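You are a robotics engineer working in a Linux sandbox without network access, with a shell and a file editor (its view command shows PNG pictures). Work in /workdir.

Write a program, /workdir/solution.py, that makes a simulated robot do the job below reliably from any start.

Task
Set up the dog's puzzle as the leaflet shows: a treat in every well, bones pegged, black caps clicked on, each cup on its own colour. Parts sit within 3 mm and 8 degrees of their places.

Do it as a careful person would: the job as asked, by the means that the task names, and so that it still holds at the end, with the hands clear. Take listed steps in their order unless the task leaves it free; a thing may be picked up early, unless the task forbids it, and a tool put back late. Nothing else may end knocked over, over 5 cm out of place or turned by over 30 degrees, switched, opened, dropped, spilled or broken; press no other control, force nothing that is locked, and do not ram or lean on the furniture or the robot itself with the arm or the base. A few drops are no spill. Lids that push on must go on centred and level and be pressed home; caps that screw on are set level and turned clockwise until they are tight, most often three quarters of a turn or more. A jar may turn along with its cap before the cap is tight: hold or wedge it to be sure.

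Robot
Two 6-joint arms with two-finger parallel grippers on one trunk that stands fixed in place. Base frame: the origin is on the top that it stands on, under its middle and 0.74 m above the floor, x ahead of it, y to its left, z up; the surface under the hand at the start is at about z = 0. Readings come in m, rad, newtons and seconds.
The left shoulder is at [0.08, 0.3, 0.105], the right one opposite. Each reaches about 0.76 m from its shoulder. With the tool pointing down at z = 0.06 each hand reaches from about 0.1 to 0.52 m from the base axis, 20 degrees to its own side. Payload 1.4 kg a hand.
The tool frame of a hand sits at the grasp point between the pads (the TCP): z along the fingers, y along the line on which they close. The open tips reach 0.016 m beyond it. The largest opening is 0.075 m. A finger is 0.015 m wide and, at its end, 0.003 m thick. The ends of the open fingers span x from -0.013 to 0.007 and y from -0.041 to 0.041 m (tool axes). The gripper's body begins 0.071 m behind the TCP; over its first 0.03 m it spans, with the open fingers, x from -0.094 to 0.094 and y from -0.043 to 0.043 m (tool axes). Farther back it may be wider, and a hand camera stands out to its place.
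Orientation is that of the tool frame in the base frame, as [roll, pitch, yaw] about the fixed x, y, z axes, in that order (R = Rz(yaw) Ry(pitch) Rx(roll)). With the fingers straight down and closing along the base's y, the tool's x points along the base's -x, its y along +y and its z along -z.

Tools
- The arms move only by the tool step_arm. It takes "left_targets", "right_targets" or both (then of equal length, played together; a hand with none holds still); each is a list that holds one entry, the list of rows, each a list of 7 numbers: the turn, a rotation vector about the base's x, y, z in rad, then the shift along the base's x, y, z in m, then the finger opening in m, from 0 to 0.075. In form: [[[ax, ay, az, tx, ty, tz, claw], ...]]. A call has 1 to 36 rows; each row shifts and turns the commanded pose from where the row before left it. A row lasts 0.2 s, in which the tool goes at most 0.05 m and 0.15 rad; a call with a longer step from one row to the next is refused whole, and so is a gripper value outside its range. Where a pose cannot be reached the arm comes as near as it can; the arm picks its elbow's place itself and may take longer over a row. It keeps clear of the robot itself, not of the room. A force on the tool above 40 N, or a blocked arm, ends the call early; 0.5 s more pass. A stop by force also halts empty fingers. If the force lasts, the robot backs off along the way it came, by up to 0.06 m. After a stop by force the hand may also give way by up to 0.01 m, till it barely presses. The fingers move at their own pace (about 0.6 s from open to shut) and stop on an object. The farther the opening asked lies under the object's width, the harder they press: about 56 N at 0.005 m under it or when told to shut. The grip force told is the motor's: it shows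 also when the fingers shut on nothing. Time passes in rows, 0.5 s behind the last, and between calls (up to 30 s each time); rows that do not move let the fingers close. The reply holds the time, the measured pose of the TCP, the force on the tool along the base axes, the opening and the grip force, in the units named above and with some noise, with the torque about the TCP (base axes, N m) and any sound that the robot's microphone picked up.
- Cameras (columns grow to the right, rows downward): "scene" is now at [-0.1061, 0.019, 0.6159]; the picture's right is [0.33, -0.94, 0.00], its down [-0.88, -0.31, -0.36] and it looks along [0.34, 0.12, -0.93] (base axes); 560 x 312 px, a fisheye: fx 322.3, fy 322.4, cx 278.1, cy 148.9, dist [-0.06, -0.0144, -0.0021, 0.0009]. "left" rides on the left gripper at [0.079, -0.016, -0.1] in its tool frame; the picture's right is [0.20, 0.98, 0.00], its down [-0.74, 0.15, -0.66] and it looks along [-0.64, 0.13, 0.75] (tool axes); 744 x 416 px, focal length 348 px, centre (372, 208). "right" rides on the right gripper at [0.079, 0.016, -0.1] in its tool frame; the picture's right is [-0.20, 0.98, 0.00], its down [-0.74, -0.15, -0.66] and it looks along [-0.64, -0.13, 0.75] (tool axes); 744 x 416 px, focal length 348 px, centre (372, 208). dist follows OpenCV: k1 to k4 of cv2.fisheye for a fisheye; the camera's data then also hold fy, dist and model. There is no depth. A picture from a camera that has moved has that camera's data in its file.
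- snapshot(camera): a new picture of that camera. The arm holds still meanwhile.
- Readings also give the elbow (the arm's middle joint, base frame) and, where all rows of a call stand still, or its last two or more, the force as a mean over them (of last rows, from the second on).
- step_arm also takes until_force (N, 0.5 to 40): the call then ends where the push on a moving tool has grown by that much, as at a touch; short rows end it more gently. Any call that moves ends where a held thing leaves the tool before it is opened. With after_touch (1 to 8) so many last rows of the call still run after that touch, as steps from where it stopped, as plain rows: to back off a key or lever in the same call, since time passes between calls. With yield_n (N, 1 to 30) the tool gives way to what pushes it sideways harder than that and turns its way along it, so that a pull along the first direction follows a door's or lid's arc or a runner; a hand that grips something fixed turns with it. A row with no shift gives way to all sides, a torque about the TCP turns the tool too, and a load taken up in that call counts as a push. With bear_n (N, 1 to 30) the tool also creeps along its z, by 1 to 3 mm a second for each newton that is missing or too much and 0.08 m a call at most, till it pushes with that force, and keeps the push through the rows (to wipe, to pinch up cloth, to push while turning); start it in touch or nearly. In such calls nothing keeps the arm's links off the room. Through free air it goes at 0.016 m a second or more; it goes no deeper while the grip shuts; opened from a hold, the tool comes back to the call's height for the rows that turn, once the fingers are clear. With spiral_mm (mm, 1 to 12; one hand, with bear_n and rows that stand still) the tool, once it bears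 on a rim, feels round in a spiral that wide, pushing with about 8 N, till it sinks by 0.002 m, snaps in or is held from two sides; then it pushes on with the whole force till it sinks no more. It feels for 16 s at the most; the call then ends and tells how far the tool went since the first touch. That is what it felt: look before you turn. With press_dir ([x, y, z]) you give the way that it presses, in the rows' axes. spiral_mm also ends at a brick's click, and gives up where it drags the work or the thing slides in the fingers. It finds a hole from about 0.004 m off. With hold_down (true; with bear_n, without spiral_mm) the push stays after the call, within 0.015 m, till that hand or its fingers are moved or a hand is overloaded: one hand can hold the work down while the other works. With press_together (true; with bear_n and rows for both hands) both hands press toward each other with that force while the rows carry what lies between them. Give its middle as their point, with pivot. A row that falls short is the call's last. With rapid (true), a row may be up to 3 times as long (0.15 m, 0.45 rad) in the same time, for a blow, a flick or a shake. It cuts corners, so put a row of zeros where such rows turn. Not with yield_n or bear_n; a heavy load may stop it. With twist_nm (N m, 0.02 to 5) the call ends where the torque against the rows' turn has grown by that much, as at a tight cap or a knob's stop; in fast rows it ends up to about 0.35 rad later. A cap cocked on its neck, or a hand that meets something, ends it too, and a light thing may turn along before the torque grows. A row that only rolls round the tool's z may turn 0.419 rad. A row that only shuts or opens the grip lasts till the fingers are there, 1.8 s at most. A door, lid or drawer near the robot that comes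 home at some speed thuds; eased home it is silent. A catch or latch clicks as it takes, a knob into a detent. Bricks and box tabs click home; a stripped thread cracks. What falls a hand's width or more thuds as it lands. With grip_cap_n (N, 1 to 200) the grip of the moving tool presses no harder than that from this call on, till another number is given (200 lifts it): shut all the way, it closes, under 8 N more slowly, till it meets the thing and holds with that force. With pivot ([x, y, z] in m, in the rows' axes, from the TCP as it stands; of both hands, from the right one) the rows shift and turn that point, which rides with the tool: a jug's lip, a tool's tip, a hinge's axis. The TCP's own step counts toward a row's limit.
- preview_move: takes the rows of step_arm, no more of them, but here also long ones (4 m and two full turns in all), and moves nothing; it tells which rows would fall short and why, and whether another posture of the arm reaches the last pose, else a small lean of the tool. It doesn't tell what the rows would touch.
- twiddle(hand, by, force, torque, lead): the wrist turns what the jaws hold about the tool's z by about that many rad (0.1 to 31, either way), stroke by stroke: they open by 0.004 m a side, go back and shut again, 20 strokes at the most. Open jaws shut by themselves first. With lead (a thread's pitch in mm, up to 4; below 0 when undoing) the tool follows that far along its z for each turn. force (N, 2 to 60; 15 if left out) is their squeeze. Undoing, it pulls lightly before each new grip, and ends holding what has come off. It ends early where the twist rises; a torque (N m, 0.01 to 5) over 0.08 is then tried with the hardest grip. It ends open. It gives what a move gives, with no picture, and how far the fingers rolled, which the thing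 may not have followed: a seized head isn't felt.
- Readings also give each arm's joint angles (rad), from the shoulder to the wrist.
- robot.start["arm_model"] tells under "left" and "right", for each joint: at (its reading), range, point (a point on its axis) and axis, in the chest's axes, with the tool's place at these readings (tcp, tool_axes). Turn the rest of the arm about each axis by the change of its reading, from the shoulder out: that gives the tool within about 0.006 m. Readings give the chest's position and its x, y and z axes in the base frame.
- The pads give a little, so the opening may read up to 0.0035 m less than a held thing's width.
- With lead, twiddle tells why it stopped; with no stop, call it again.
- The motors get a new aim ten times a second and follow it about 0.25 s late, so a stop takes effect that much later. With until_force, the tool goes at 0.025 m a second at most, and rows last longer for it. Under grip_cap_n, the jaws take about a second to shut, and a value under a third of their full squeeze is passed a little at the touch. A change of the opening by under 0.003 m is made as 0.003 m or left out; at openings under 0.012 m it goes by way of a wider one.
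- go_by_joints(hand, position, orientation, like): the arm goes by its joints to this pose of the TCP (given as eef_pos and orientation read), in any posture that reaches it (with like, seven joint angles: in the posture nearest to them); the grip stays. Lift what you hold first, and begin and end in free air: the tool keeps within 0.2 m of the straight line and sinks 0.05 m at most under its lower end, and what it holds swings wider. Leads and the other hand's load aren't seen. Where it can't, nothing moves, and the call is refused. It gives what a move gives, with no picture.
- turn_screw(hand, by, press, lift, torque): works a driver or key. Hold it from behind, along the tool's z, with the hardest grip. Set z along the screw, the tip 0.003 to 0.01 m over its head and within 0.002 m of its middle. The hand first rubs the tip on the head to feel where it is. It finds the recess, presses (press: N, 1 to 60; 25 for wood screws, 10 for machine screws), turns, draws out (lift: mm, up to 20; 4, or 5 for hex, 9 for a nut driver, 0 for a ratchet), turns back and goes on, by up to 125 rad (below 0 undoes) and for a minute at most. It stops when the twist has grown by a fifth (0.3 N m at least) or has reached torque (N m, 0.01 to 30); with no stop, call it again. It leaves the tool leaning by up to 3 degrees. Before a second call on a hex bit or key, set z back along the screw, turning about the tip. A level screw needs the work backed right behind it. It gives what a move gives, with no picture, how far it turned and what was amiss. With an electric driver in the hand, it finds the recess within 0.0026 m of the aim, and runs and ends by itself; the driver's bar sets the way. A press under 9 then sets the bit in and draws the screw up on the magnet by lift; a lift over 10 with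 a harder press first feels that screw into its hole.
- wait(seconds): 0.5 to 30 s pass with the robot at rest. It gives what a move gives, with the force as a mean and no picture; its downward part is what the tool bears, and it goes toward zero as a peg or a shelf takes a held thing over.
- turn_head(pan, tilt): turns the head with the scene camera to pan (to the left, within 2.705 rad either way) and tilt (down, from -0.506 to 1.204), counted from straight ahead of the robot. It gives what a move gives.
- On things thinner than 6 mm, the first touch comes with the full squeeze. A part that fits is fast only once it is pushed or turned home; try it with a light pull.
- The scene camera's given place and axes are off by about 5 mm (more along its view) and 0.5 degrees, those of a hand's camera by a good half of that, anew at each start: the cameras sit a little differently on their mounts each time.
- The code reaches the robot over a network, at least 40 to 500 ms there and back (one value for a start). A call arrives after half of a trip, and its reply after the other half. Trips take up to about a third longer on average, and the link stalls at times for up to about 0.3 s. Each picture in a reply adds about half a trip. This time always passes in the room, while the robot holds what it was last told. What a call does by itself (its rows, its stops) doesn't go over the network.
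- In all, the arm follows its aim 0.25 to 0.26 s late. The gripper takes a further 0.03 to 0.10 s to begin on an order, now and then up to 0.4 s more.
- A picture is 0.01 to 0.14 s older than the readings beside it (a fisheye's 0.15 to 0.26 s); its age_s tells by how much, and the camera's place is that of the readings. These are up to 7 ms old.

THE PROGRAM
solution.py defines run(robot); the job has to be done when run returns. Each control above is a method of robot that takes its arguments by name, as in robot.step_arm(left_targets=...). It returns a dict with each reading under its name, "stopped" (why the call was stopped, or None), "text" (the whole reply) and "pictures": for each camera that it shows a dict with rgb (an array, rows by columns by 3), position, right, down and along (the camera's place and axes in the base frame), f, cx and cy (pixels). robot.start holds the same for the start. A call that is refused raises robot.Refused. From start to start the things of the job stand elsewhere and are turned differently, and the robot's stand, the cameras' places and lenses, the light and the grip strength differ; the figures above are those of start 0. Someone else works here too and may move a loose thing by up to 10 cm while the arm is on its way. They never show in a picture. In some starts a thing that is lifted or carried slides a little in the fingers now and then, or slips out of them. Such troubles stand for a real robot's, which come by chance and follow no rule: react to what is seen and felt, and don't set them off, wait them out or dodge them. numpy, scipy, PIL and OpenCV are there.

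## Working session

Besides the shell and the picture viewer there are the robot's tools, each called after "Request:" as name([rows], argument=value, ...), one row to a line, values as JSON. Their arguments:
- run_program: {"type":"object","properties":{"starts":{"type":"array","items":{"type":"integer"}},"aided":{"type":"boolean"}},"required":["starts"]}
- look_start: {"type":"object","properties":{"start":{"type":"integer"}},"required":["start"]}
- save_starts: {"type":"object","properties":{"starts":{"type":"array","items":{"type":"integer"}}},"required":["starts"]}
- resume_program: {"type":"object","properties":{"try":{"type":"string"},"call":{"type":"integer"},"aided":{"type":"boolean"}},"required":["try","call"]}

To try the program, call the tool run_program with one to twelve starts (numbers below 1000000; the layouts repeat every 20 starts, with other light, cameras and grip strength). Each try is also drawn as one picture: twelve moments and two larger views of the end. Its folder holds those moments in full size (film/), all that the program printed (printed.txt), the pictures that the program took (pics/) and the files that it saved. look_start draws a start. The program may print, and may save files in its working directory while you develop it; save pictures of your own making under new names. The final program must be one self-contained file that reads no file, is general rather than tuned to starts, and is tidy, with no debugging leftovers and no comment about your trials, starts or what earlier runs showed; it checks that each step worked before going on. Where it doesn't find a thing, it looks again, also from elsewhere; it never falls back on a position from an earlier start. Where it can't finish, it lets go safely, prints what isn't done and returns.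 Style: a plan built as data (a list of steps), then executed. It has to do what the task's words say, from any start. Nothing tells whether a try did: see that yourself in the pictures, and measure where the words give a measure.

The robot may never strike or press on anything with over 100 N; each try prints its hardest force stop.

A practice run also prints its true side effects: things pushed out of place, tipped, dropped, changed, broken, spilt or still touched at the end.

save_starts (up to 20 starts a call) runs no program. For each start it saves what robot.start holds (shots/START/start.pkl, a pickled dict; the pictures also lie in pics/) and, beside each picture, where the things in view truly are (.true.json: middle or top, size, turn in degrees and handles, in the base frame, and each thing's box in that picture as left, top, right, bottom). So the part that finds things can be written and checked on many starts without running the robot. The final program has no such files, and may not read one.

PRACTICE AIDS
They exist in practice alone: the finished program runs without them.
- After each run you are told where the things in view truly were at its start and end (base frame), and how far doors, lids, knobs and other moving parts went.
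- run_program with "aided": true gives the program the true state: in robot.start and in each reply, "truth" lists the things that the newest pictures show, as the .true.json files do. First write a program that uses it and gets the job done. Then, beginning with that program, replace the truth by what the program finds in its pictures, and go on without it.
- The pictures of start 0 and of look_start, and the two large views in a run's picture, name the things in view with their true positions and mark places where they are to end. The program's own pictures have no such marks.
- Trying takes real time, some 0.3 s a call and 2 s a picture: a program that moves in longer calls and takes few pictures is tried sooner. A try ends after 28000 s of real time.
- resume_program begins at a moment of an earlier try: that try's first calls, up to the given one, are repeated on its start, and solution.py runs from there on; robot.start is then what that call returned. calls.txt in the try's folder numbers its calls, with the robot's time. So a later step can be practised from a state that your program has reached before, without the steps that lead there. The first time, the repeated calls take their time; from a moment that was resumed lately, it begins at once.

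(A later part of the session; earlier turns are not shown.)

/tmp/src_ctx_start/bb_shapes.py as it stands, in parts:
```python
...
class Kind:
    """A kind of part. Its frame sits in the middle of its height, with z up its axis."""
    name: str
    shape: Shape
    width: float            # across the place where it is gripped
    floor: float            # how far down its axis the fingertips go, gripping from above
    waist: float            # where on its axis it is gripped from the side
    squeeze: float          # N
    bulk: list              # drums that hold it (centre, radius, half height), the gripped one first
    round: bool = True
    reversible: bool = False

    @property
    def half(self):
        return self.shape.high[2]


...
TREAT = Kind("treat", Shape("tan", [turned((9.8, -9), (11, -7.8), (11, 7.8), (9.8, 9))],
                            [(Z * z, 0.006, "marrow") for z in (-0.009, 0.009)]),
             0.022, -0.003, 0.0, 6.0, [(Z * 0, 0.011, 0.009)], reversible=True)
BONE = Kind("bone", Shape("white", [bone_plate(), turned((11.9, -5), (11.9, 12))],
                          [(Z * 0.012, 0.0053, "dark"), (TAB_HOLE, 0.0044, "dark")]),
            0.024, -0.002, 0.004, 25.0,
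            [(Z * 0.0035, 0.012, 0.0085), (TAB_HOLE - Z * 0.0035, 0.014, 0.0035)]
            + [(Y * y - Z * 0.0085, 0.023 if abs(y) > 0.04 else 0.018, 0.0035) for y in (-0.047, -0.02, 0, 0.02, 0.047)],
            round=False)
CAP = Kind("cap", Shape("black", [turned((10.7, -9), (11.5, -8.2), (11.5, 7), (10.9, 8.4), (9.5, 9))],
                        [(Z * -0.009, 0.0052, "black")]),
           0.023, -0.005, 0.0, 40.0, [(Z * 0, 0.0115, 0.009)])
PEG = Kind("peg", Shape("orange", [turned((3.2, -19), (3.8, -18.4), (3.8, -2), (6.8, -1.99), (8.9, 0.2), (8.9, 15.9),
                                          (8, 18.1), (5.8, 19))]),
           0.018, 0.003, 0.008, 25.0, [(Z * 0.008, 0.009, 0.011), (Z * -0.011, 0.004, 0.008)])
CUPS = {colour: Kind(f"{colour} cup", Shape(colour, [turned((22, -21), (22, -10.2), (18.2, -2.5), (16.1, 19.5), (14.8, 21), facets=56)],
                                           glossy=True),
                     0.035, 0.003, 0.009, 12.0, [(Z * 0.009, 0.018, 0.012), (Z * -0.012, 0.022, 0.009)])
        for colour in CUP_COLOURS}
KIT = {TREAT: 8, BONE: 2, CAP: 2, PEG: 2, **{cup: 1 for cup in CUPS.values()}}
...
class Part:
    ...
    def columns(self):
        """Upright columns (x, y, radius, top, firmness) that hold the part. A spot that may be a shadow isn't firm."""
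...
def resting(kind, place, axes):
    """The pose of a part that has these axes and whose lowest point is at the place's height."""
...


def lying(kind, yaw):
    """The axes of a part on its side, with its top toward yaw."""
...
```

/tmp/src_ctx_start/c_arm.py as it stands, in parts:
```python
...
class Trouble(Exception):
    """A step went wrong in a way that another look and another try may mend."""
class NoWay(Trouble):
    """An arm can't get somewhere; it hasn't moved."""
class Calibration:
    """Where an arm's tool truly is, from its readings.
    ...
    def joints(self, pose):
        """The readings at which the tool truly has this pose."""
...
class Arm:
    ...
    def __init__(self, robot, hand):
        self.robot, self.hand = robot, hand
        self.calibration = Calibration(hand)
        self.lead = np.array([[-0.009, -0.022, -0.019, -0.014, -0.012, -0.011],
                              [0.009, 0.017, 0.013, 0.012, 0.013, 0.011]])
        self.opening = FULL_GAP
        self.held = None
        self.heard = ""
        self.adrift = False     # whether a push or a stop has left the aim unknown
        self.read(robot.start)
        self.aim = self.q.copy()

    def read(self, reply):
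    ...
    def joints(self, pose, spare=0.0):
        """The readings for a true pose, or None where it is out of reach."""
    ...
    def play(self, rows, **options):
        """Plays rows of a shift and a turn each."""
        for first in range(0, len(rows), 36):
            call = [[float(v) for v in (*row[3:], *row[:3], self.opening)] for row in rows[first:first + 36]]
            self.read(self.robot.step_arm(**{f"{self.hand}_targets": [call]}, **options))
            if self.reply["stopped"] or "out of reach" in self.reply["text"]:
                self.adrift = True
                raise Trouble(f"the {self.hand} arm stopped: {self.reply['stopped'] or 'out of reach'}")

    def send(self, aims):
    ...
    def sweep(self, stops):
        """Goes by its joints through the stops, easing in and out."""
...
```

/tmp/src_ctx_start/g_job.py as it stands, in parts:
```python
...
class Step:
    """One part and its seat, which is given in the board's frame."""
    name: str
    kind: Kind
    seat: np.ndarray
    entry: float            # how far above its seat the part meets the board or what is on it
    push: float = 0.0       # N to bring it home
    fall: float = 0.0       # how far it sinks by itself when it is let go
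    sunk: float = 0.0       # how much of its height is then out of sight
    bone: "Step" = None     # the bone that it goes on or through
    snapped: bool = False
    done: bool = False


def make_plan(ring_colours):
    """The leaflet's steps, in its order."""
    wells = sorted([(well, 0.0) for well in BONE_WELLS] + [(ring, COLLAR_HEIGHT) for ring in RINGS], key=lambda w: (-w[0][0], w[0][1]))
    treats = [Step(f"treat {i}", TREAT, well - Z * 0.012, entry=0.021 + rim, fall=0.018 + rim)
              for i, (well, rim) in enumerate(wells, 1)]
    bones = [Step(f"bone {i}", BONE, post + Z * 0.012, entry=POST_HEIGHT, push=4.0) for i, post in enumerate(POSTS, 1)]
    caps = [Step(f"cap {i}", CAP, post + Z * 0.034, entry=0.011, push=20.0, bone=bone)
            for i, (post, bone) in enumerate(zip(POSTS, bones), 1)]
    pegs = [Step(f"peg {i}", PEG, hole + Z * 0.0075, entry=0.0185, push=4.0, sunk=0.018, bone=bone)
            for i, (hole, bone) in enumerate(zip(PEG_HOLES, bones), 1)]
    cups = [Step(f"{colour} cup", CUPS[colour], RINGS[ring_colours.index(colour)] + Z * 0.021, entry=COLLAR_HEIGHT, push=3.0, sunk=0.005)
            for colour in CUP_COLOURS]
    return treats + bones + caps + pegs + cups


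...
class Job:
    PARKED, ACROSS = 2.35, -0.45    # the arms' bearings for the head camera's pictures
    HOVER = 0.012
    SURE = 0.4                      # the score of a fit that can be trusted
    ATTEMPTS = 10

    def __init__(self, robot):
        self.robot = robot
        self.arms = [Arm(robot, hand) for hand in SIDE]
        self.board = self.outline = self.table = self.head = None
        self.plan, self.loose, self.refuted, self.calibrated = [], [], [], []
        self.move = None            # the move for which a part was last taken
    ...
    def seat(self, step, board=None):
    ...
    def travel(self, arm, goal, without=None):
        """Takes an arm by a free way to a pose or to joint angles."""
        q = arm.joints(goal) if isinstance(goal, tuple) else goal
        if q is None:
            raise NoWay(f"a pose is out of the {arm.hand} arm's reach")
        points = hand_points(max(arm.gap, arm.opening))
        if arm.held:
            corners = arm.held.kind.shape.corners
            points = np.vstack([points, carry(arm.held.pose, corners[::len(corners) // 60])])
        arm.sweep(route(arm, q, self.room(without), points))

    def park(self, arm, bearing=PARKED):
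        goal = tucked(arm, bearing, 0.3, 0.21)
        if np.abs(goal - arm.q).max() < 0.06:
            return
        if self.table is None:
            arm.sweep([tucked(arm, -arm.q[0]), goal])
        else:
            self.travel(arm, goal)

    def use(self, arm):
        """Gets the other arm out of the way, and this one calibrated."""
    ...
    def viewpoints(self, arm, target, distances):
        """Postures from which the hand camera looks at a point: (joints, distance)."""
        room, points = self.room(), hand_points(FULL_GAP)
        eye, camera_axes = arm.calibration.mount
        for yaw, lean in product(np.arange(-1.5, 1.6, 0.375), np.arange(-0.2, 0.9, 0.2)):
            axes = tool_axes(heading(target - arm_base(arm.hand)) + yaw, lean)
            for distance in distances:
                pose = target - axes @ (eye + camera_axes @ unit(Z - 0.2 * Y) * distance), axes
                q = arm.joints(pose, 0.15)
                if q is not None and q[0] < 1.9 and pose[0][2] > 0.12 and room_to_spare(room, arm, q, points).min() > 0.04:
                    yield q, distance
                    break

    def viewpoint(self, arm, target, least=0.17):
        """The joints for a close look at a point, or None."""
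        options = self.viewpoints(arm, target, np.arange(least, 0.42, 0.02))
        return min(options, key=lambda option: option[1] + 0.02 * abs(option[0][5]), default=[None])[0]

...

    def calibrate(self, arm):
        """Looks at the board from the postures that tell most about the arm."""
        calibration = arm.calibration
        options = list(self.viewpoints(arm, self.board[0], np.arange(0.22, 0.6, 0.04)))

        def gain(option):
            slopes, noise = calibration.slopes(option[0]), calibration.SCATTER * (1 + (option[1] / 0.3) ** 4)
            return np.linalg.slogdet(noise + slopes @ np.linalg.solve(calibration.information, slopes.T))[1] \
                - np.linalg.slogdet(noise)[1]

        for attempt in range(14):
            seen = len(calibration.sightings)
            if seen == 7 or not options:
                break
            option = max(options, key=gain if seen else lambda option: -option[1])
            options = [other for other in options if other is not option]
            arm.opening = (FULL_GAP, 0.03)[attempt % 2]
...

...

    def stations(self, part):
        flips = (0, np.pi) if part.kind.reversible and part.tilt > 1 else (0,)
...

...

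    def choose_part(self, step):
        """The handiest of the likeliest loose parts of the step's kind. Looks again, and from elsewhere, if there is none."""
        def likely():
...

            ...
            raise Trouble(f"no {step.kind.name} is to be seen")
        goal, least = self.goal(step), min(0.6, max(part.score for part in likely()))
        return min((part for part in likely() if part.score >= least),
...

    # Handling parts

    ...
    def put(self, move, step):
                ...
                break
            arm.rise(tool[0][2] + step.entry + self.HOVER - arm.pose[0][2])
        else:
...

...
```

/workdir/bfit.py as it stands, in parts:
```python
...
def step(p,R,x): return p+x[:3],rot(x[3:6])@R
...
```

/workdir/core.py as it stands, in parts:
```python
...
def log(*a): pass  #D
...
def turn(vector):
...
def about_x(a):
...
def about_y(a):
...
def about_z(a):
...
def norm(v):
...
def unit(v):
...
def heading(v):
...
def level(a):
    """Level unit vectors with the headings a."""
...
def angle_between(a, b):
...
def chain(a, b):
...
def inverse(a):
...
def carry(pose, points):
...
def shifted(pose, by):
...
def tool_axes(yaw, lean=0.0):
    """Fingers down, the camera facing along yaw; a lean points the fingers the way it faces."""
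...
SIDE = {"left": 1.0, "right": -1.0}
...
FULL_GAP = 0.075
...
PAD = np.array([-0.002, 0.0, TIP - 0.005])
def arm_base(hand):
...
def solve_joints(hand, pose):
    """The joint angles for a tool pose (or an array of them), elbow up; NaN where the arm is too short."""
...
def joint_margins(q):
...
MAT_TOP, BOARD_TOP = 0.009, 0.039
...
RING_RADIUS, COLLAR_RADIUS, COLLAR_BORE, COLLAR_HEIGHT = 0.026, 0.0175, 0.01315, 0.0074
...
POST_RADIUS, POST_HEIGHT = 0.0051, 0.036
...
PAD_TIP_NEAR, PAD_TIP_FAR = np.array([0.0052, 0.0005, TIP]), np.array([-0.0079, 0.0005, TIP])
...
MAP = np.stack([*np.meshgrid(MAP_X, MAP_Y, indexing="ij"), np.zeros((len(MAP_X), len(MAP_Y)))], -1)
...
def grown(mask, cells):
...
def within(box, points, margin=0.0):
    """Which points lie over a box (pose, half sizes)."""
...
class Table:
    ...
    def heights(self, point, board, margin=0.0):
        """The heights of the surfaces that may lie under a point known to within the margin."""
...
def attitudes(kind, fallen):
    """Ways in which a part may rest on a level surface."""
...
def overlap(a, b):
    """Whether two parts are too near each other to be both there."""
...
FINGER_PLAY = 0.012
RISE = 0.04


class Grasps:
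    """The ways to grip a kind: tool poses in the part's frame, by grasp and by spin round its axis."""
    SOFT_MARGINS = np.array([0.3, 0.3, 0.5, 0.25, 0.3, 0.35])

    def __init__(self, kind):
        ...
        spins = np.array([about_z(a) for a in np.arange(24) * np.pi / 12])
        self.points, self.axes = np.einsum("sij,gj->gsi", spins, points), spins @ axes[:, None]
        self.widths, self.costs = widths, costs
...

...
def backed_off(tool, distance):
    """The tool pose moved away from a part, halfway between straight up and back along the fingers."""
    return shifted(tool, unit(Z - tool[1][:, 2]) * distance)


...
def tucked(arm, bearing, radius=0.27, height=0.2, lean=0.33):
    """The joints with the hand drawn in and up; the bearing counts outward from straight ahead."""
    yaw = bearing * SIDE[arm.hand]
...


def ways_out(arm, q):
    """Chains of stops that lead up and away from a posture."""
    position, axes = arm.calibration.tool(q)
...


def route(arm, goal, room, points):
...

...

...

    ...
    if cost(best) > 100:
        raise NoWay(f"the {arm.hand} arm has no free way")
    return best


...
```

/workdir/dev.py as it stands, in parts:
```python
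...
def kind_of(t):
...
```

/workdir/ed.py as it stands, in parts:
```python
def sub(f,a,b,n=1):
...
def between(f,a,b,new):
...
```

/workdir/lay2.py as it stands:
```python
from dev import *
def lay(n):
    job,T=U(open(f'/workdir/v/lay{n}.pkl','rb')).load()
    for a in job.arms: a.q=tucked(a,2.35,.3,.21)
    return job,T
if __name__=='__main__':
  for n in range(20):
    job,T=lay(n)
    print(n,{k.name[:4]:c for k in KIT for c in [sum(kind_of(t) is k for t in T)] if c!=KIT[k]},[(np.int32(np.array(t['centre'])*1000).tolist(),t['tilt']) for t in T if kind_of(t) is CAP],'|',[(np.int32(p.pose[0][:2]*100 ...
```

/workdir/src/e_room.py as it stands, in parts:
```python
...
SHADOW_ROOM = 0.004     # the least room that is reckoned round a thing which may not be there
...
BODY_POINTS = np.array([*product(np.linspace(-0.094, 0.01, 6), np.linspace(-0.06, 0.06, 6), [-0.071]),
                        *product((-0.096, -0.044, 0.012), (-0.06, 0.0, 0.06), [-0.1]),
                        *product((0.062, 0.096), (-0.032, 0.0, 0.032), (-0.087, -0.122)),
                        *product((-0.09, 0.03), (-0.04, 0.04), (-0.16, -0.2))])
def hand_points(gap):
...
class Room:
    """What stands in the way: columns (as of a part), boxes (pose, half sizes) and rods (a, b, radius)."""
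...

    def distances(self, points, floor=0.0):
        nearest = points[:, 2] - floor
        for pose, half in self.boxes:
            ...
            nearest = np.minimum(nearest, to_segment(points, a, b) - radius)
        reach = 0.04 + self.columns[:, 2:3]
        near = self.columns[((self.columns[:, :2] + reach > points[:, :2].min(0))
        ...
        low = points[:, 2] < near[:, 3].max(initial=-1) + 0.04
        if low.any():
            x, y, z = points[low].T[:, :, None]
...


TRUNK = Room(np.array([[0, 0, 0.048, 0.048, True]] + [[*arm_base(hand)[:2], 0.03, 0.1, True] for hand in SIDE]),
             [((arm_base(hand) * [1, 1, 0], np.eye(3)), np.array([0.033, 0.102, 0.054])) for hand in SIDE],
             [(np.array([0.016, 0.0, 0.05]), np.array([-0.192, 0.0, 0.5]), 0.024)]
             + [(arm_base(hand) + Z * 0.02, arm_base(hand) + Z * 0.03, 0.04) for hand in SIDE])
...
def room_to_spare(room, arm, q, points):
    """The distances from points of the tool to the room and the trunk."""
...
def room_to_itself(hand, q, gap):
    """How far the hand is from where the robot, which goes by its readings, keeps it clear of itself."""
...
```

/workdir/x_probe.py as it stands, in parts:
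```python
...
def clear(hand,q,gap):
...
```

```bash
cd /workdir; cat > src/f_moves.py <<'E'


# --------------------------------------------------------------------------- grasps and routes

FINGER_PLAY = 0.012
RISE = 0.04


class Grasps:
    """The ways to grip a kind: tool poses in the part's frame, by grasp and by spin round its axis."""

    def __init__(self, kind):
        options = []
        for pitch in np.radians(range(-170, 181, 10) if kind.round else range(-20, 41, 10)):
            axes = tool_axes(0, pitch)
            drop = max(axes[2] @ (PAD - corner) for corner in (PAD_TIP_NEAR, PAD_TIP_FAR))
            height, width = (kind.floor + drop, kind.width) if abs(pitch) < 1.7 else kind.waist
            options.append((Z * height - axes @ PAD, axes, width, 0.4 * min(abs(pitch - 0.15), 1.0) ** 2))
        for side in (1, -1) if kind in (TREAT, CAP) else ():
            axes = about_x(side * np.pi / 2)
            options.append((-axes @ PAD, axes, 2 * kind.half, 0.2))
        points, axes, widths, costs = map(np.array, zip(*options))
        spins = np.array([about_z(a) for a in np.arange(24) * np.pi / 12])
        self.points, self.axes = np.einsum("sij,gj->gsi", spins, points), spins @ axes[:, None]
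        self.widths, self.costs = widths, costs
        if not kind.round:
            self.points, self.axes = self.points.reshape(-1, 1, 3), self.axes.reshape(-1, 1, 3, 3)
            self.widths, self.costs = widths.repeat(24), costs.repeat(24)


GRASPS = {kind: Grasps(kind) for kind in KIT}


def backed_off(tool, distance):
    """The tool pose moved away from a part, halfway between straight up and back along the fingers."""
    return shifted(tool, unit(Z - tool[1][:, 2]) * distance)


def tightness(spare, least, enough):
    """Grows from 0 toward 1 as the room to spare shrinks, and is inf below the least."""
    return np.where(spare < least, np.inf, np.maximum(1 - spare / enough, 0) ** 2)


def crowding(arm, room, tool, gap, rise):
    """How tight the room is for the open hand at a pose and on its way there."""
    points, cost = hand_points(gap), 0.0
    is_finger = points[:, 2] > -0.03
    for pose in (tool, shifted(tool, Z * 0.005), backed_off(tool, RISE / 2), backed_off(tool, RISE), shifted(tool, Z * rise)):
        q = arm.joints(pose)
        if q is None:
            return np.inf
        spare = room_to_spare(room, arm, q, points)
        cost = max(cost, tightness(spare[is_finger].min(), 0.0015, 0.0015 if pose is tool else 0.008) * 4
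                   + tightness(spare[~is_finger].min(), SHADOW_ROOM, 0.022) * 2.5
                   + tightness(room_to_itself(arm.hand, q, gap), 0.008, 0.025) * 4)
        if cost == np.inf:
            break
    return cost


class Station:
    """A pose at which a part is to be taken or let go, and what each grasp costs there.

    A cost is only a lower bound until tool() has checked the room for that grasp.
    """
    SOFT_MARGINS = np.array([0.3, 0.3, 0.5, 0.25, 0.3, 0.35])

    def __init__(self, kind, pose, room, floor=0.0, rest=None, step=None):
        self.grasps, self.pose, self.room, self.floor, self.rest, self.step = GRASPS[kind], pose, room, floor, rest, step
        self.rise = step.entry - step.fall + HOVER if step else RISE
        self.tables, self.tools = {}, {}

    def table(self, arm):
        """By grasp and spin, the arm's strain and its sum with the nearness of the floor; by grasp, the cost."""
        if arm not in self.tables:
            points, axes = carry(self.pose, self.grasps.points), self.pose[1] @ self.grasps.axes
            lean, most = np.arccos(np.clip(-axes[..., 2, 2], -1, 1)), self.step.lean if self.step else 1.1
            strains, upright = np.full(lean.shape, np.inf), lean < most
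            points, axes, lean = points[upright], axes[upright], lean[upright]
            strains[upright] = 0.5 * lean**2 + (lean / most) ** 4 + 6 * axes[:, 2, 1] ** 2 + self.strain(arm, points, axes)
            bounds = strains.copy()
            bounds[upright] += tightness(points[:, 2] + (axes[:, 2] @ BODY_POINTS.T).min(1) - self.floor, SHADOW_ROOM, 0.022) * 2.5
            self.tables[arm] = strains, bounds, bounds.min(1)
        return self.tables[arm]

    def strain(self, arm, points, axes):
        """How awkward tool poses are for an arm, at the part and above it. It likes to stay as it is."""
        values, cost = arm.calibration.values, 0.0
        for up in (0, self.rise):
            q = solve_joints(arm.hand, (points + Z * up - values[Calibration.STAND], axes)) - values[Calibration.ZERO]
            cost += tightness(joint_margins(q), 0.09, self.SOFT_MARGINS).sum(1) + 0.04 * np.nan_to_num(q[:, 5]) ** 2
            cost += 3 * sum(np.abs(q - refused).max(1) < 0.25 for refused in arm.refused)
        if norm(arm.pose[0] - self.pose[0]) < 0.08:
            cost -= 0.4 * (np.einsum("nij,ij", axes, arm.pose[1]) > 1 + 2 * np.cos(0.3))
        return cost

    def costs(self, arm):
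        return self.table(arm)[2]

    def tool(self, arm, grasp):
        """The tool pose of a grasp at its best spin."""
        if (arm, grasp) not in self.tools:
            (strains, bounds, costs), best = self.table(arm), (np.inf, None)
            for spin in np.argsort(bounds[grasp]):
                if bounds[grasp, spin] >= best[0]:
                    break
                tool = chain(self.pose, (self.grasps.points[grasp, spin], self.grasps.axes[grasp, spin]))
                cost = strains[grasp, spin] + crowding(arm, self.room, tool, self.grasps.widths[grasp] + FINGER_PLAY, self.rise)
                best = min(best, (max(cost, bounds[grasp, spin]), tool), key=lambda option: option[0])
            costs[grasp], self.tools[arm, grasp] = best
        return self.tools[arm, grasp]


@dataclass
class Move:
    """Taking a part at one station and letting it go at another."""
    arm: Arm
    grasp: int
    source: Station
    goal: Station

    @property
    def take(self):
        return self.source.tool(self.arm, self.grasp)

    @property
    def leave(self):
        return self.goal.tool(self.arm, self.grasp)

    @property
    def width(self):
        return self.source.grasps.widths[self.grasp]

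    @property
    def cost(self):
        if self.take is None or self.leave is None:
            return np.inf
        return (self.source.costs(self.arm) + self.source.grasps.costs + self.goal.costs(self.arm))[self.grasp]


def likeliest_way(arms, sources, goal, stopovers):
    """The moves to the goal that are cheapest as far as is known: their cost, their tolls, and the moves.

    A stopover is a station to let go at, the station at which the part then rests, and a toll.
    """
    def costs(stations):
        return np.array([[station.costs(arm) for arm in arms] for station in stations])

    leaves, takes, tolls = zip((goal, goal, 0.0), *stopovers)
    leaving, taking = costs(leaves), costs(takes) + goal.grasps.costs
    to_go = leaving[0]
    for _ in range(3):
        after = np.append(0.0, (tolls + (taking + to_go).min((1, 2)))[1:])
        to_go = (leaving + after[:, None, None]).min(0)
    least, toll, moves = (costs(sources) + goal.grasps.costs + to_go).min(), 0.0, []
    while least < np.inf and not (moves and moves[-1].goal is goal):
        totals = costs(sources) + goal.grasps.costs + to_go
        source, arm, grasp = np.unravel_index(totals.argmin(), totals.shape)
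        stop = (leaving[:, arm, grasp] + after).argmin()
        moves.append(Move(arms[arm], grasp, sources[source], leaves[stop]))
        sources, toll = [takes[stop]], toll + tolls[stop]
    return least, toll, moves


def best_way(arms, sources, goal, stopovers=()):
    """The cost and the moves of a cheap way to the goal for which there is room."""
    best = np.inf, []
    for tried in range(600):
        least, cost, moves = likeliest_way(arms, sources, goal, stopovers)
        if least >= best[0] - 0.005 * tried:
            break
        for move in moves:
            cost += move.cost if cost < best[0] else np.inf
        best = min(best, (cost, moves), key=lambda way: way[0])
    log('  way %.2f after %d' % (best[0], tried), [(m.arm.hand[0], int(m.grasp), np.int32(m.goal.pose[0][:2] * 1000).tolist()) for m in best[1]])  #D
    return best


def tucked(arm, bearing, radius=0.27, height=0.2, lean=0.33):
    """The joints with the hand drawn in and up; the bearing counts outward from straight ahead."""
    yaw = bearing * SIDE[arm.hand]
    return arm.joints((arm_base(arm.hand) * [1, 1, 0] + level(yaw) * radius + Z * height, tool_axes(yaw, lean)))


def ways_out(arm, q):
    """Chains of stops that lead up and away from a posture."""
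    position, axes = arm.calibration.tool(q)
    across = level(heading(position - arm_base(arm.hand)) - np.pi / 2)
    raised = (arm.joints((position + Z * 0.05, turn(across * lean) @ axes), 0.05) for lean in np.arange(0, 0.7, 0.1))
    raised = [stop for stop in raised if stop is not None][:1]
    bearing = max(-q[0], -1.4)
    tucks = [tucked(arm, bearing), tucked(arm, bearing, 0.35, 0.23, 0.7)]
    return [[], raised] + [way + [tuck] for tuck in tucks if tuck is not None for way in ([], raised)]


def route(arm, goal, room):
    """The stops of a short way to the goal's joints that keeps the hand and what it holds well clear."""
    def spare(q):
        return min(room_to_spare(room, arm, q, points).min(), room_to_itself(arm.hand, q, gap) - 0.004)

    def leg(a, b):
        key = a.tobytes() + b.tobytes()
        if key not in legs:
            length = np.abs(a - b) @ [0.3, 0.3, 0.3, 0.2, 0.15, 0.08]
            spares = np.array([spare(q) for q in np.linspace(a, b, int(length / 0.02) + 3)[1:]])
            legs[key] = length + 0.03 + 0.5 * tightness(spares, least, 0.03).sum()
        return legs[key]

    def cost(stops):
        return sum(map(leg, [arm.q] + stops, stops))

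    gap = max(arm.gap, arm.opening)
    points = hand_points(gap)
    if arm.held:
        corners = arm.held.kind.shape.corners
        points = np.vstack([points, carry(arm.held.pose, corners[::len(corners) // 60])])
    legs, least = {}, min(0.008, spare(arm.q) - 0.002, spare(goal) - 0.002)
    best = [goal]
    if cost(best) > 0.25:
        best = min((out + back[::-1] + [goal] for out in ways_out(arm, arm.q) for back in ways_out(arm, goal)), key=cost)
    if cost(best) == np.inf:
        arm.refused.append(goal)
        raise NoWay(f"the {arm.hand} arm has no free way")
    return best
E
python3 - <<'E'
from ed import *
sub('f_moves.py','RISE = 0.04\n','RISE = 0.04     # how far the hand lifts a part before it travels\nHOVER = 0.012   # how far above the board\'s fittings a part arrives\n')
sub('bb_shapes.py',"    waist: float            # where on its axis it is gripped from the side\n","    waist: tuple            # where on its axis it is gripped from below, and its width there\n")
sub('bb_shapes.py',"0.022, -0.003, 0.0, 6.0,","0.022, -0.003, (-0.002, 0.022), 6.0,")
sub('bb_shapes.py',"0.024, -0.002, 0.004, 25.0,","0.024, -0.002, (0.004, 0.024), 25.0,")
sub('bb_shapes.py',"0.023, -0.005, 0.0, 40.0,","0.023, -0.005, (-0.002, 0.023), 40.0,")
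sub('bb_shapes.py',"0.018, 0.003, 0.008, 25.0,","0.018, 0.003, (0.008, 0.018), 25.0,")
sub('bb_shapes.py',"0.035, 0.003, 0.009, 12.0,","0.035, 0.003, (-0.0145, 0.044), 12.0,")
sub('c_arm.py',"        self.read(robot.start)\n","        self.refused = []       # postures that it couldn't get to\n        self.read(robot.start)\n")
sub('c_arm.py',"""                self.adrift = True
                raise Trouble(f"the {self.hand} arm stopped""","""                self.adrift = True
                self.refused += [self.q] * ("out of reach" in self.reply["text"])
                raise Trouble(f"the {self.hand} arm stopped""")
g='g_job.py'
sub(g,"    push: float = 0.0 ","    lean: float             # how far the hand may lean as it puts the part in\n    push: float = 0.0 ")
sub(g,"entry=0.021 + rim, fall","entry=0.021 + rim, lean=1.15, fall")
sub(g,"entry=POST_HEIGHT, push","entry=POST_HEIGHT, lean=0.55, push")
sub(g,"entry=0.011, push","entry=0.011, lean=0.45, push")
sub(g,"entry=0.0185, push","entry=0.0185, lean=0.8, push")
sub(g,"entry=COLLAR_HEIGHT, push=3.0, sunk=0.005)\n            for","entry=COLLAR_HEIGHT,\n                 lean=0.55, push=3.0, sunk=0.005) for")
sub(g,"    HOVER = 0.012\n","")
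sub(g,"self.HOVER - arm","HOVER - arm")
between(g,"        points = hand_points(max(arm.gap","    def park(","        arm.sweep(route(arm, q, self.room(without)))\n\n")
between(g,"    def viewpoint(self","    def calibrate(",'''    def face(self, target, least=0.17):
        """Takes a hand camera to where it sees a point well. Gives that arm."""
        options = [(distance + 0.02 * abs(q[5]) + 0.2 * norm(target - arm_base(arm.hand)), arm, q)
                   for arm in self.arms for q, distance in self.viewpoints(arm, target, np.arange(least, 0.42, 0.02))]
        for _, arm, q in sorted(options, key=lambda option: option[0])[:5]:
            self.use(arm)
            arm.opening = FULL_GAP
            with suppress(NoWay):
                self.travel(arm, q)
                return arm
        raise NoWay("no hand camera gets near enough")

''')
sub(g,"and room_to_spare(room, arm, q, points).min() > 0.04:","and min(\n                        room_to_spare(room, arm, q, points).min(), room_to_itself(arm.hand, q, FULL_GAP)) > 0.04:")
between(g,"    def stations(self","    def choose_part(",'''    def stations(self, part, room):
        flips = (0, np.pi) if part.kind.reversible and part.tilt > 1 else (0,)
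        return [Station(part.kind, (part.pose[0], part.pose[1] @ about_x(flip)), room) for flip in flips]

    def goal(self, step, room):
        """The station where the step's part is let go."""
        return Station(step.kind, shifted(self.seat(step), Z * step.fall), room, step=step)

    def free_spots(self, part, room):
        """Flat places, well apart, with the most room for a part and the hand round it."""
        radius = norm(part.kind.shape.corners[:, :2]).max()
        spots = MAP[::10, ::10][(~grown(~self.table.top | self.table.clutter, 51))[::10, ::10]]
        spots = spots[within(self.table.mat, spots, -radius - 0.02) | ~within(self.table.mat, spots, radius + 0.025)]
        spots[:, 2] = MAT_TOP * within(self.table.mat, spots)
        things = Room(room.columns, room.boxes[1:], [])
        spare = np.minimum(*(r.distances(spots + Z * 0.005, floor=-1, reach=0.1) for r in (things, TRUNK))) - radius
        reach = np.minimum(*(norm((spots - arm_base(hand))[:, :2]) for hand in SIDE))
        merit = np.minimum(spare, 0.06) - 0.3 * np.abs(reach - 0.31) - 0.1 * norm(spots - self.board[0]) + spots[:, 2]
        chosen = []
        for i in np.argsort(-merit):
            if spare[i] > 0.022 and spots[i, 0] > 0.08 and all(norm(spots[i] - other) > 0.055 for other in chosen):
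                chosen.append(spots[i])
        return chosen[:16]

    def stopovers(self, part, room):
        """Where the part may be left and taken anew. A squat part that is let go at a slant settles flat."""
        kind, yaws = part.kind, np.arange(8) * np.pi / 4
        if not kind.round:
            ways = [(axes, [axes]) for axes in attitudes(kind, False)]
        elif kind is PEG:
            ways = [(lying(kind, yaw), [lying(kind, yaw)]) for yaw in yaws]
        else:
            ways = [(np.eye(3), [np.eye(3)] + [about_z(yaw) @ about_y(0.42) for yaw in yaws])]
            ways += [(lying(kind, yaw), [lying(kind, yaw) @ about_y(slant) for slant in (0, -0.35, 0.35)]) for yaw in yaws]
        for spot, (axes, slanted) in product(self.free_spots(part, room), ways):
            rest = Part(kind, resting(kind, spot, axes))
            takes = self.stations(rest, room)
            for i, slant in enumerate(slanted):
                leave = Station(kind, resting(kind, spot, slant), room, spot[2], rest.pose)
                toll = 1.5 + norm(spot - part.pose[0]) + 0.3 * (spot[2] == 0) + 0.3 * (i > 0) + 0.3 * rest.tilt
                yield from ((leave, take, toll) for take in takes)

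    def choose_move(self, part, step):
        """The move that seats the part, or else one that leaves it better placed, or None."""
        room = self.room(part)
        sources, goal = self.stations(part, room), self.goal(step, room)
        cost, moves = best_way(self.arms, sources, goal)
        if cost > 3.0:
            cost, moves = min((cost, moves), best_way(self.arms, sources, goal, list(self.stopovers(part, room))),
                              key=lambda way: way[0])
        return moves[0] if moves else None

''')
between(g,"        goal, least = self.goal(step)","    # Handling parts",'''        room, least = self.room(), min(0.6, max(part.score for part in likely()))
        goal = self.goal(step, room)
        return min((part for part in likely() if part.score >= least),
                   key=lambda part: likeliest_way(self.arms, self.stations(part, room), goal, ())[0])

''')
sub('e_room.py',"    def distances(self, points, floor=0.0):\n","    def distances(self, points, floor=0.0, reach=0.04):\n        \"\"\"How far each point is from the nearest thing; columns beyond the reach may be left out.\"\"\"\n")
between('e_room.py',"        reach = 0.04 + self.columns","        if low.any():","""        radii = reach + self.columns[:, 2:3]
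        near = self.columns[((self.columns[:, :2] + radii > points[:, :2].min(0))
                             & (self.columns[:, :2] - radii < points[:, :2].max(0))).all(1)]
        low = points[:, 2] < near[:, 3].max(initial=-1) + reach
""")
E
./build.sh
cat > t5.py <<'E'
"""planner on the 20 layouts with true poses"""
from lay2 import *
core.log=lambda *a:LOG.append(' '.join(map(str,a)))
def true_parts(job,T):
    out=[]
    for t in T:
        k=kind_of(t)
        if not k: continue
        c=np.array(t['centre']);tilt=np.radians(t['tilt']);mat=job.table.mat
        if k is BONE:
            near=min((p for p in job.loose if p.kind is BONE),key=lambda p:norm(p.pose[0]-c));ax=near.pose[1];c=c+ax[:,0]*.01
        elif tilt<.05: ax=np.eye(3)
        else:
            l=carry(inverse(mat[0]),c);i=np.argmax(np.abs(l[:2])-mat[1][:2]);out_=mat[0][1][:,i]*np.sign(l[i]);ax=about_z(heading(out_))@about_y(tilt)
        out.append(Part(k,(c,ax),1.,.002))
    for k in KIT:
        for p in job.loose:
            if p.kind is k and sum(o.kind is k for o in out)<KIT[k] and not any(overlap(p,o) for o in out):
                c=p.pose[0].copy();l=carry(inverse(job.table.mat[0]),c);ax=p.pose[1]
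                if k is CAP and abs(abs(l[0])-job.table.mat[1][0])<.008: ax=about_z(np.pi)@about_y(.45);c[2]=.013
                else: c=resting(k,c*[1,1,0]+Z*job.table.heights(c,job.board)[0],ax)[0]
                out.append(Part(k,(c,ax),1.,.002))
    return out
if __name__=='__main__':
 for n in map(int,sys.argv[1:] or range(20)):
    job,T=lay(n);job.loose=true_parts(job,T);job.plan=make_plan(['green','red','yellow','purple'])
    job.table.trunk=TRUNK.distances(MAP.reshape(-1,3)+Z*.03,floor=-1).reshape(MAP.shape[:2])<.007
    for a in job.arms: a.refused=[]
    T0=time.time();line=''
    for s in job.plan:
        p=job.choose_part(s)
        for k in range(6):
            LOG=[];t=time.time();m=job.choose_move(p,s);t=time.time()-t
            if m is None or m.cost>2.2 or not m.goal.step or k: print('  ',n,s.name,np.int32(p.pose[0]*1000),'tilt %d'%np.degrees(p.tilt),'t%.1f'%t,*LOG,'' if m is None else 'leans %d %d'%tuple(np.degrees(angle_between(-x[1][:,2],Z)) for x in (m.take,m.leave)))
            if m is None: break
            a=m.arm
            for o in job.arms:
                if o is not a: o.q=tucked(o,2.35,.3,.21)
            try:
                a.opening=a.gap=m.width+.012;q=a.joints(backed_off(m.take,RISE));route(a,q,job.room());a.q=a.joints(shifted(m.take,Z*RISE))
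                a.held=Part(p.kind,chain(inverse(m.take),p.pose));job.loose.remove(p);q=a.joints(shifted(m.leave,Z*m.goal.rise));route(a,q,job.room());a.q=q
            except NoWay as e: print('  ',n,s.name,e,a.held is not None)
            a.held=None
            if p in job.loose: job.loose.remove(p)
            if m.goal.step: line+=' %s%d'%(a.hand[0],np.degrees(angle_between(-m.leave[1][:,2],Z)));break
            p=Part(p.kind,m.goal.rest,1.,.002);job.loose.append(p)
        if p in job.loose: job.loose.remove(p)
        s.done=True
    print(n,'%.0fs'%(time.time()-T0),line,flush=True)
E
(python3 t5.py 0 1 2 3 4 5 6 7 8 9 > /tmp/a.txt 2>&1 & python3 t5.py 10 11 12 13 14 15 16 17 18 19 > /tmp/b.txt 2>&1; wait); cat /tmp/a.txt /tmp/b.txt | cut -c1-230
```

```text
   0 treat 7 [515 297  11] tilt 90 t0.0   way 2.52 after 2 [('l', 12, [250, 11])] leans 40 50
   0 treat 8 [422 375  11] tilt 90 t1.2   way inf after 6 []   way inf after 28 [] 
   0 cap 1 [395 363  18] tilt 0 t0.1   way 2.72 after 5 [('l', 17, [354, 45])] leans 0 0
0 16s  r10 l10 l10 l0 l10 l10 l50 r20 r10 l0 r10 r10 r10 l20 l20 l10 l10
   1 treat 8 [520 268  11] tilt 90 t1.2   way inf after 2 []   way 4.60 after 13 [('l', 10, [279, 319]), ('l', 17, [256, 75])] leans 20 45
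   1 treat 8 [279 319  18] tilt 0 t0.0   way 0.01 after 1 [('l', 17, [256, 75])] leans 0 0
   1 cap 1 [ 140 -287    9] tilt 0 t1.1   way inf after 4 []   way 5.30 after 5 [('r', 13, [299, -300]), ('r', 18, [360, 41])] leans 40 15
   1 cap 1 [ 299 -300   18] tilt 0 t0.0   way 0.21 after 1 [('r', 16, [360, 41])] leans 10 10
1 19s  r10 l10 l10 l0 l20 l10 l10 l0 r20 r10 r10 l20 r10 r10 l20 l10 l20 l10
2 15s  r10 r10 r20 l10 l20 l10 l0 l0 r20 r20 l10 r10 r10 r10 l20 l20 l10 l10
   3 cap 2 [ 166 -244    9] tilt 0 t1.0   way inf after 5 []   way inf after 8 [] 
3 16s  r10 l10 l10 l0 r20 l10 l0 l0 r20 r10 r10 r10 r10 l20 l20 l10 r20
   4 purple cup [519 305  26] tilt 14 t0.9   way 4.12 after 2 [('l', 14, [249, -66])]   way 2.65 after 2 [('l', 22, [419, 279]), ('l', 18, [249, -66])] leans 36 25
   4 purple cup [419 279  30] tilt 0 t0.0   way -0.36 after 1 [('l', 18, [249, -66])] leans 10 10
4 17s  l10 l10 l0 l0 l10 l0 l0 l0 r20 r10 l20 r10 r30 r10 l10 l10 l10 l20
   5 treat 8 [521 211  11] tilt 90 t1.2   way inf after 3 []   way inf after 11 [] 
   5 cap 2 [ 160 -256    9] tilt 0 t1.0   way inf after 5 []   way inf after 7 [] 
5 16s  r10 l10 l10 l0 l10 l10 l40 r20 r10 r10 r10 r20 l30 l20 l10 l0
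   6 treat 6 [383 681  11] tilt 90 t1.1   way inf after 2 []   way inf after 12 [] 
   6 treat 7 [446 679  11] tilt 90 t1.1   way inf after 2 []   way inf after 12 [] 
   6 treat 8 [159 405  11] tilt 90 t1.3   way inf after 6 []   way 4.39 after 14 [('l', 26, [259, 539]), ('l', 12, [254, 381])] leans 0 0
   6 treat 8 [259 539  19] tilt 90 t0.0   way 1.62 after 1 [('l', 12, [254, 381])] leans 40 50
6 17s  l0 l0 l0 l10 l0 l50 l0 l10 l0 l10 l10 l10 l20 l10 l10 l10
   7 purple cup [388 383  25] tilt 13 t1.1   way inf after 5 []   way inf after 9 [] 
7 16s  r10 r10 l10 l0 l20 l10 l10 l10 r20 r10 r10 r10 r10 l20 l10 l10 l20
8 15s  r10 r20 r20 l10 l20 l10 l0 l0 r20 r10 r10 r10 r10 r10 l20 l10 l10 l10
   9 treat 8 [277 375  11] tilt 90 t1.2   way inf after 6 []   way 4.50 after 19 [('l', 24, [339, 299]), ('l', 17, [248, 77])] leans 20 45
   9 treat 8 [339 299  18] tilt 0 t0.0   way 0.01 after 1 [('l', 17, [248, 77])] leans 0 0
9 17s  r10 l10 l10 l0 l10 l10 l0 l0 r20 r10 r10 r0 r10 l20 l20 l10 l10 l20
   10 treat 8 [159 -89  11] tilt 90 t1.1   way 3.21 after 11 [('l', 12, [252, -128])]   way 3.21 after 4 [('l', 12, [252, -128])] leans 40 50
10 16s  r10 r0 r0 r20 r20 r20 r20 l50 r10 r0 r0 r0 r10 r10 r20 r10 r10 r10
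   11 treat 8 [415 175  11] tilt 90 t1.4   way inf after 7 []   way 5.10 after 34 [('l', 8, [219, 99]), ('l', 22, [261, -129])] leans 0 0
   11 treat 8 [219  99  19] tilt 90 t0.0   way 1.44 after 2 [('l', 22, [261, -129])] leans 40 50
   11 cap 2 [ 194 -435   13] tilt 25 t0.1   way 2.92 after 5 [('r', 19, [365, -299])] leans 22 20
   11 purple cup [514  66  27] tilt 17 t0.9   way inf after 0 []   way 2.30 after 1 [('l', 21, [359, 0]), ('r', 18, [261, -333])] leans 23 15
   11 purple cup [359   0  30] tilt 0 t0.0   way 0.04 after 1 [('r', 18, [261, -333])] leans 10 10
11 20s  r0 r0 r0 r0 r10 r20 r20 l50 r10 r0 r0 r20 r10 r10 r10 r10 r30 r10
12 15s  r10 l10 l10 l0 r20 r30 l0 l0 r20 r10 r20 r10 r10 r10 l20 l20 l10 l20
   13 treat 7 [183 131  11] tilt 90 t1.1   way 3.58 after 6 [('l', 22, [201, -245])]   way 2.63 after 1 [('l', 11, [179, 79]), ('r', 17, [201, -245])] leans 30 35
   13 treat 7 [179  79  18] tilt 0 t0.0   way 0.07 after 2 [('r', 17, [201, -245])] leans 0 0
   13 treat 8 [467 -35  11] tilt 90 t1.2   way inf after 4 []   way 5.98 after 21 [('l', 30, [379, -80]), ('r', 12, [201, -177])] leans 40 19
   13 treat 8 [379 -80  19] tilt 90 t0.0   way 1.66 after 1 [('r', 12, [201, -177])] leans 40 50
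13 20s  r0 r0 r0 r0 r0 r0 r0 r50 r0 r20 r0 r0 r10 r10 r20 r10 r30 r20
   14 treat 7 [114 222  11] tilt 90 t1.3   way inf after 9 []   way 5.55 after 47 [('l', 24, [339, 219]), ('l', 17, [207, 49])] leans 20 45
   14 treat 7 [339 219  18] tilt 0 t0.0   way 0.01 after 1 [('l', 17, [207, 49])] leans 0 0
   14 treat 8 [238 431  11] tilt 90 t0.1   way 2.74 after 5 [('l', 12, [206, 117])] leans 40 50
14 18s  l10 l10 l0 l0 l10 l0 l0 l50 r20 r0 r10 r0 r20 r20 l10 r10 l0 l10
   15 treat 1 the right arm has no free way False
   15 treat 7 [352 126  11] tilt 90 t1.2   way inf after 6 []   way 3.14 after 4 [('r', 11, [239, -60]), ('r', 17, [204, -251])] leans 30 35
   15 treat 7 [239 -60  18] tilt 0 t0.0   way -0.02 after 1 [('r', 15, [204, -251])] leans 20 20
   15 treat 8 [ 114 -132   11] tilt 90 t1.3   way 4.04 after 11 [('r', 12, [204, -183])]   way 3.05 after 2 [('l', 11, [159, -60]), ('r', 16, [204, -183])] leans 30 37
   15 treat 8 [159 -60  18] tilt 0 t0.0   way 0.01 after 1 [('r', 17, [204, -183])] leans 0 0
   15 cap 2 [  87 -545    9] tilt 179 t1.1   way inf after 0 []   way 6.35 after 5 [('r', 3, [159, -540]), ('r', 22, [159, -540]), ('r', 17, [308, -353])] leans 40 29
   15 cap 2 [ 159 -540   20] tilt 90 t1.0   way inf after 0 []   way 2.61 after 1 [('r', 12, [159, -540]), ('r', 17, [308, -353])] leans 40 25
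   15 cap 2 [ 159 -540   18] tilt 0 t0.0   way -0.15 after 1 [('r', 16, [308, -353])] leans 10 10
15 25s  r10 r0 r0 r10 r10 r10 r20 r0 r10 r20 r0 r10 r10 r10 r20 r10 r10 r10
16 16s  r10 l10 l10 l20 r20 r20 l0 l0 r20 r10 r10 r10 r10 r10 l20 r20 l10 l20
17 17s  l10 l10 l0 l10 l10 l0 l0 l0 r20 r10 l10 r0 l10 r10 l10 l0 l10 l20
   18 treat 7 [515 310  11] tilt 90 t1.1   way inf after 2 []   way inf after 10 [] 
   18 treat 8 [267 475  11] tilt 90 t1.2   way inf after 5 []   way inf after 23 [] 
18 16s  l10 l10 l0 l0 l0 l10 r30 r10 l0 r10 l20 r10 l10 l0 l10 l10
   19 treat 8 [311 327  11] tilt 90 t1.2   way inf after 8 []   way 4.21 after 16 [('l', 10, [239, 199]), ('l', 17, [263, 27])] leans 20 45
   19 treat 8 [239 199  18] tilt 0 t0.0   way 0.01 after 1 [('l', 17, [263, 27])] leans 0 0
   19 cap 2 [ 188 -224   13] tilt 25 t0.1   way 2.33 after 5 [('r', 15, [368, -141])] leans 12 20
19 18s  r0 r10 l10 l10 l20 l10 l10 l0 r10 r10 r10 r20 r10 r10 l30 l20 l20 l10
```

```bash
cd /workdir; python3 - <<'E'
from t5 import *
job,T=lay(0);print([t for t in T if not kind_of(t)])
for n in range(20):
    job,T=lay(n);mat=job.table.mat;b=[t for t in T if 'board' in t['name'] or 'base' in t['name']]
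    off=(np.array(b[0]['centre'])-job.board[0])*[1,1,0] if b else 0
    print(n,'mat',np.int32(mat[0][0][:2]*1000),np.int32(mat[1][:2]*1000),'%.1f'%np.degrees(heading(mat[0][1][:,0])),'off',off*1000,end=' ')
    for t in T:
        if kind_of(t) and t['tilt']>5:
            l=np.abs(carry(inverse(mat[0]),t['centre']-off))[:2]-mat[1][:2];print('|',t['name'][:6],t['tilt'],'yaw',t['yaw'],'xy'[l.argmax()],'%.0f'%(l.max()*1000),end=' ')
    print()
E
```

```text
[]
0 mat [336 -21] [163 392] 0.1 off 0 Traceback (most recent call last):
  File "<stdin>", line 9, in <module>
TypeError: unsupported operand type(s) for -: 'list' and 'int'
```

```bash
cd /workdir; python3 - <<'E'
from t5 import *
for n in range(20):
    job,T=lay(n);mat=job.table.mat
    d=[np.array(t['centre'])-p.pose[0] for t in T for p in job.loose if p.kind is kind_of(t) and p.kind is not BONE and t['tilt']<3 and norm(p.pose[0]-t['centre'])<.02]
    off=np.median(d,0)*[1,1,0]
    print(n,'mat',np.int32((mat[0][0]+off)[:2]*1000),np.int32(mat[1][:2]*1000),'%.1f'%np.degrees(heading(mat[0][1][:,0])),'off',np.int32(off[:2]*1000),end=' ')
    for t in T:
        if kind_of(t) and t['tilt']>5:
            l=np.abs(carry(inverse(mat[0]),t['centre']-off))[:2]-mat[1][:2];print('|',t['name'][:6],t['tilt'],'yaw',t['yaw'],'xy'[l.argmax()],'%.0f'%(l.max()*1000),end=' ')
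    print()
E
```

```text
0 mat [339 -29] [163 392] 0.1 off [ 2 -8] | marrow 31 yaw -76.0 x 8 | marrow 90 yaw 96.0 x 13 | marrow 90 yaw 178.0 y 13 | purple 21 yaw 114.0 y 9 
1 mat [339 -31] [162 391] -0.0 off [-3 -4] | marrow 23 yaw -16.0 y 13 | marrow 90 yaw -90.0 x 18 
2 mat [336 -31] [162 391] -0.4 off [-11   0] 
3 mat [338 -32] [162 391] -0.3 off [-1  0] 
4 mat [340  18] [161 391] 0.3 off [  5 -17] | purple 14 yaw 116.0 x 19 
5 mat [338 -29] [164 392] -0.6 off [ 0 -4] | marrow 30 yaw -10.0 y 9 | marrow 30 yaw -74.0 y 10 | marrow 90 yaw -88.0 x 16 | purple 20 yaw -85.0 x 6 
6 mat [341 269] [163 392] 1.0 off [  0 -12] | marrow 90 yaw -173.0 y 19 | marrow 90 yaw 0.0 y 15 | marrow 90 yaw 87.0 x 17 
7 mat [339 -30] [161 390] 0.0 off [-4 -2] | marrow 32 yaw 46.0 y 11 | purple 13 yaw -95.0 y 23 
8 mat [338 -31] [162 391] -0.1 off [-9  0] 
9 mat [339 -30] [164 395] -0.0 off [ 3 -6] | marrow 90 yaw 0.0 y 11 
10 mat [ 340 -234] [163 389] -0.1 off [0 0] | marrow 31 yaw -7.0 x 9 | marrow 90 yaw 94.0 x 18 
11 mat [ 340 -231] [161 391] -0.0 off [-9  1] | marrow 90 yaw -1.0 y 15 | purple 17 yaw 21.0 x 13 
12 mat [338 -31] [162 392] 0.0 off [4 1] 
13 mat [ 290 -281] [162 393] -0.4 off [0 0] | marrow 90 yaw -2.0 y 19 | marrow 90 yaw 89.0 x 12 
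14 mat [289  18] [162 392] 0.4 off [-4  3] | marrow 90 yaw 97.0 x 12 | marrow 90 yaw 5.0 y 21 
15 mat [ 288 -282] [163 394] 0.0 off [-2  5] | marrow 90 yaw -91.0 x 12 | marrow 90 yaw -3.0 y 14 | black  180 yaw -100.0 x 39 
16 mat [338 -29] [162 392] -0.4 off [-1  0] 
17 mat [288  19] [161 390] 0.1 off [-1  5] | red pu 13 yaw 23.0 y 22 
18 mat [339  70] [162 392] -0.0 off [-4 -9] | marrow 90 yaw 91.0 x 13 | marrow 90 yaw 179.0 y 12 
19 mat [340 -80] [162 391] 0.2 off [-11  -6] | marrow 90 yaw -2.0 y 16 | red pu 17 yaw 133.0 y 13 | purple 18 yaw -3.0 x 12 
```

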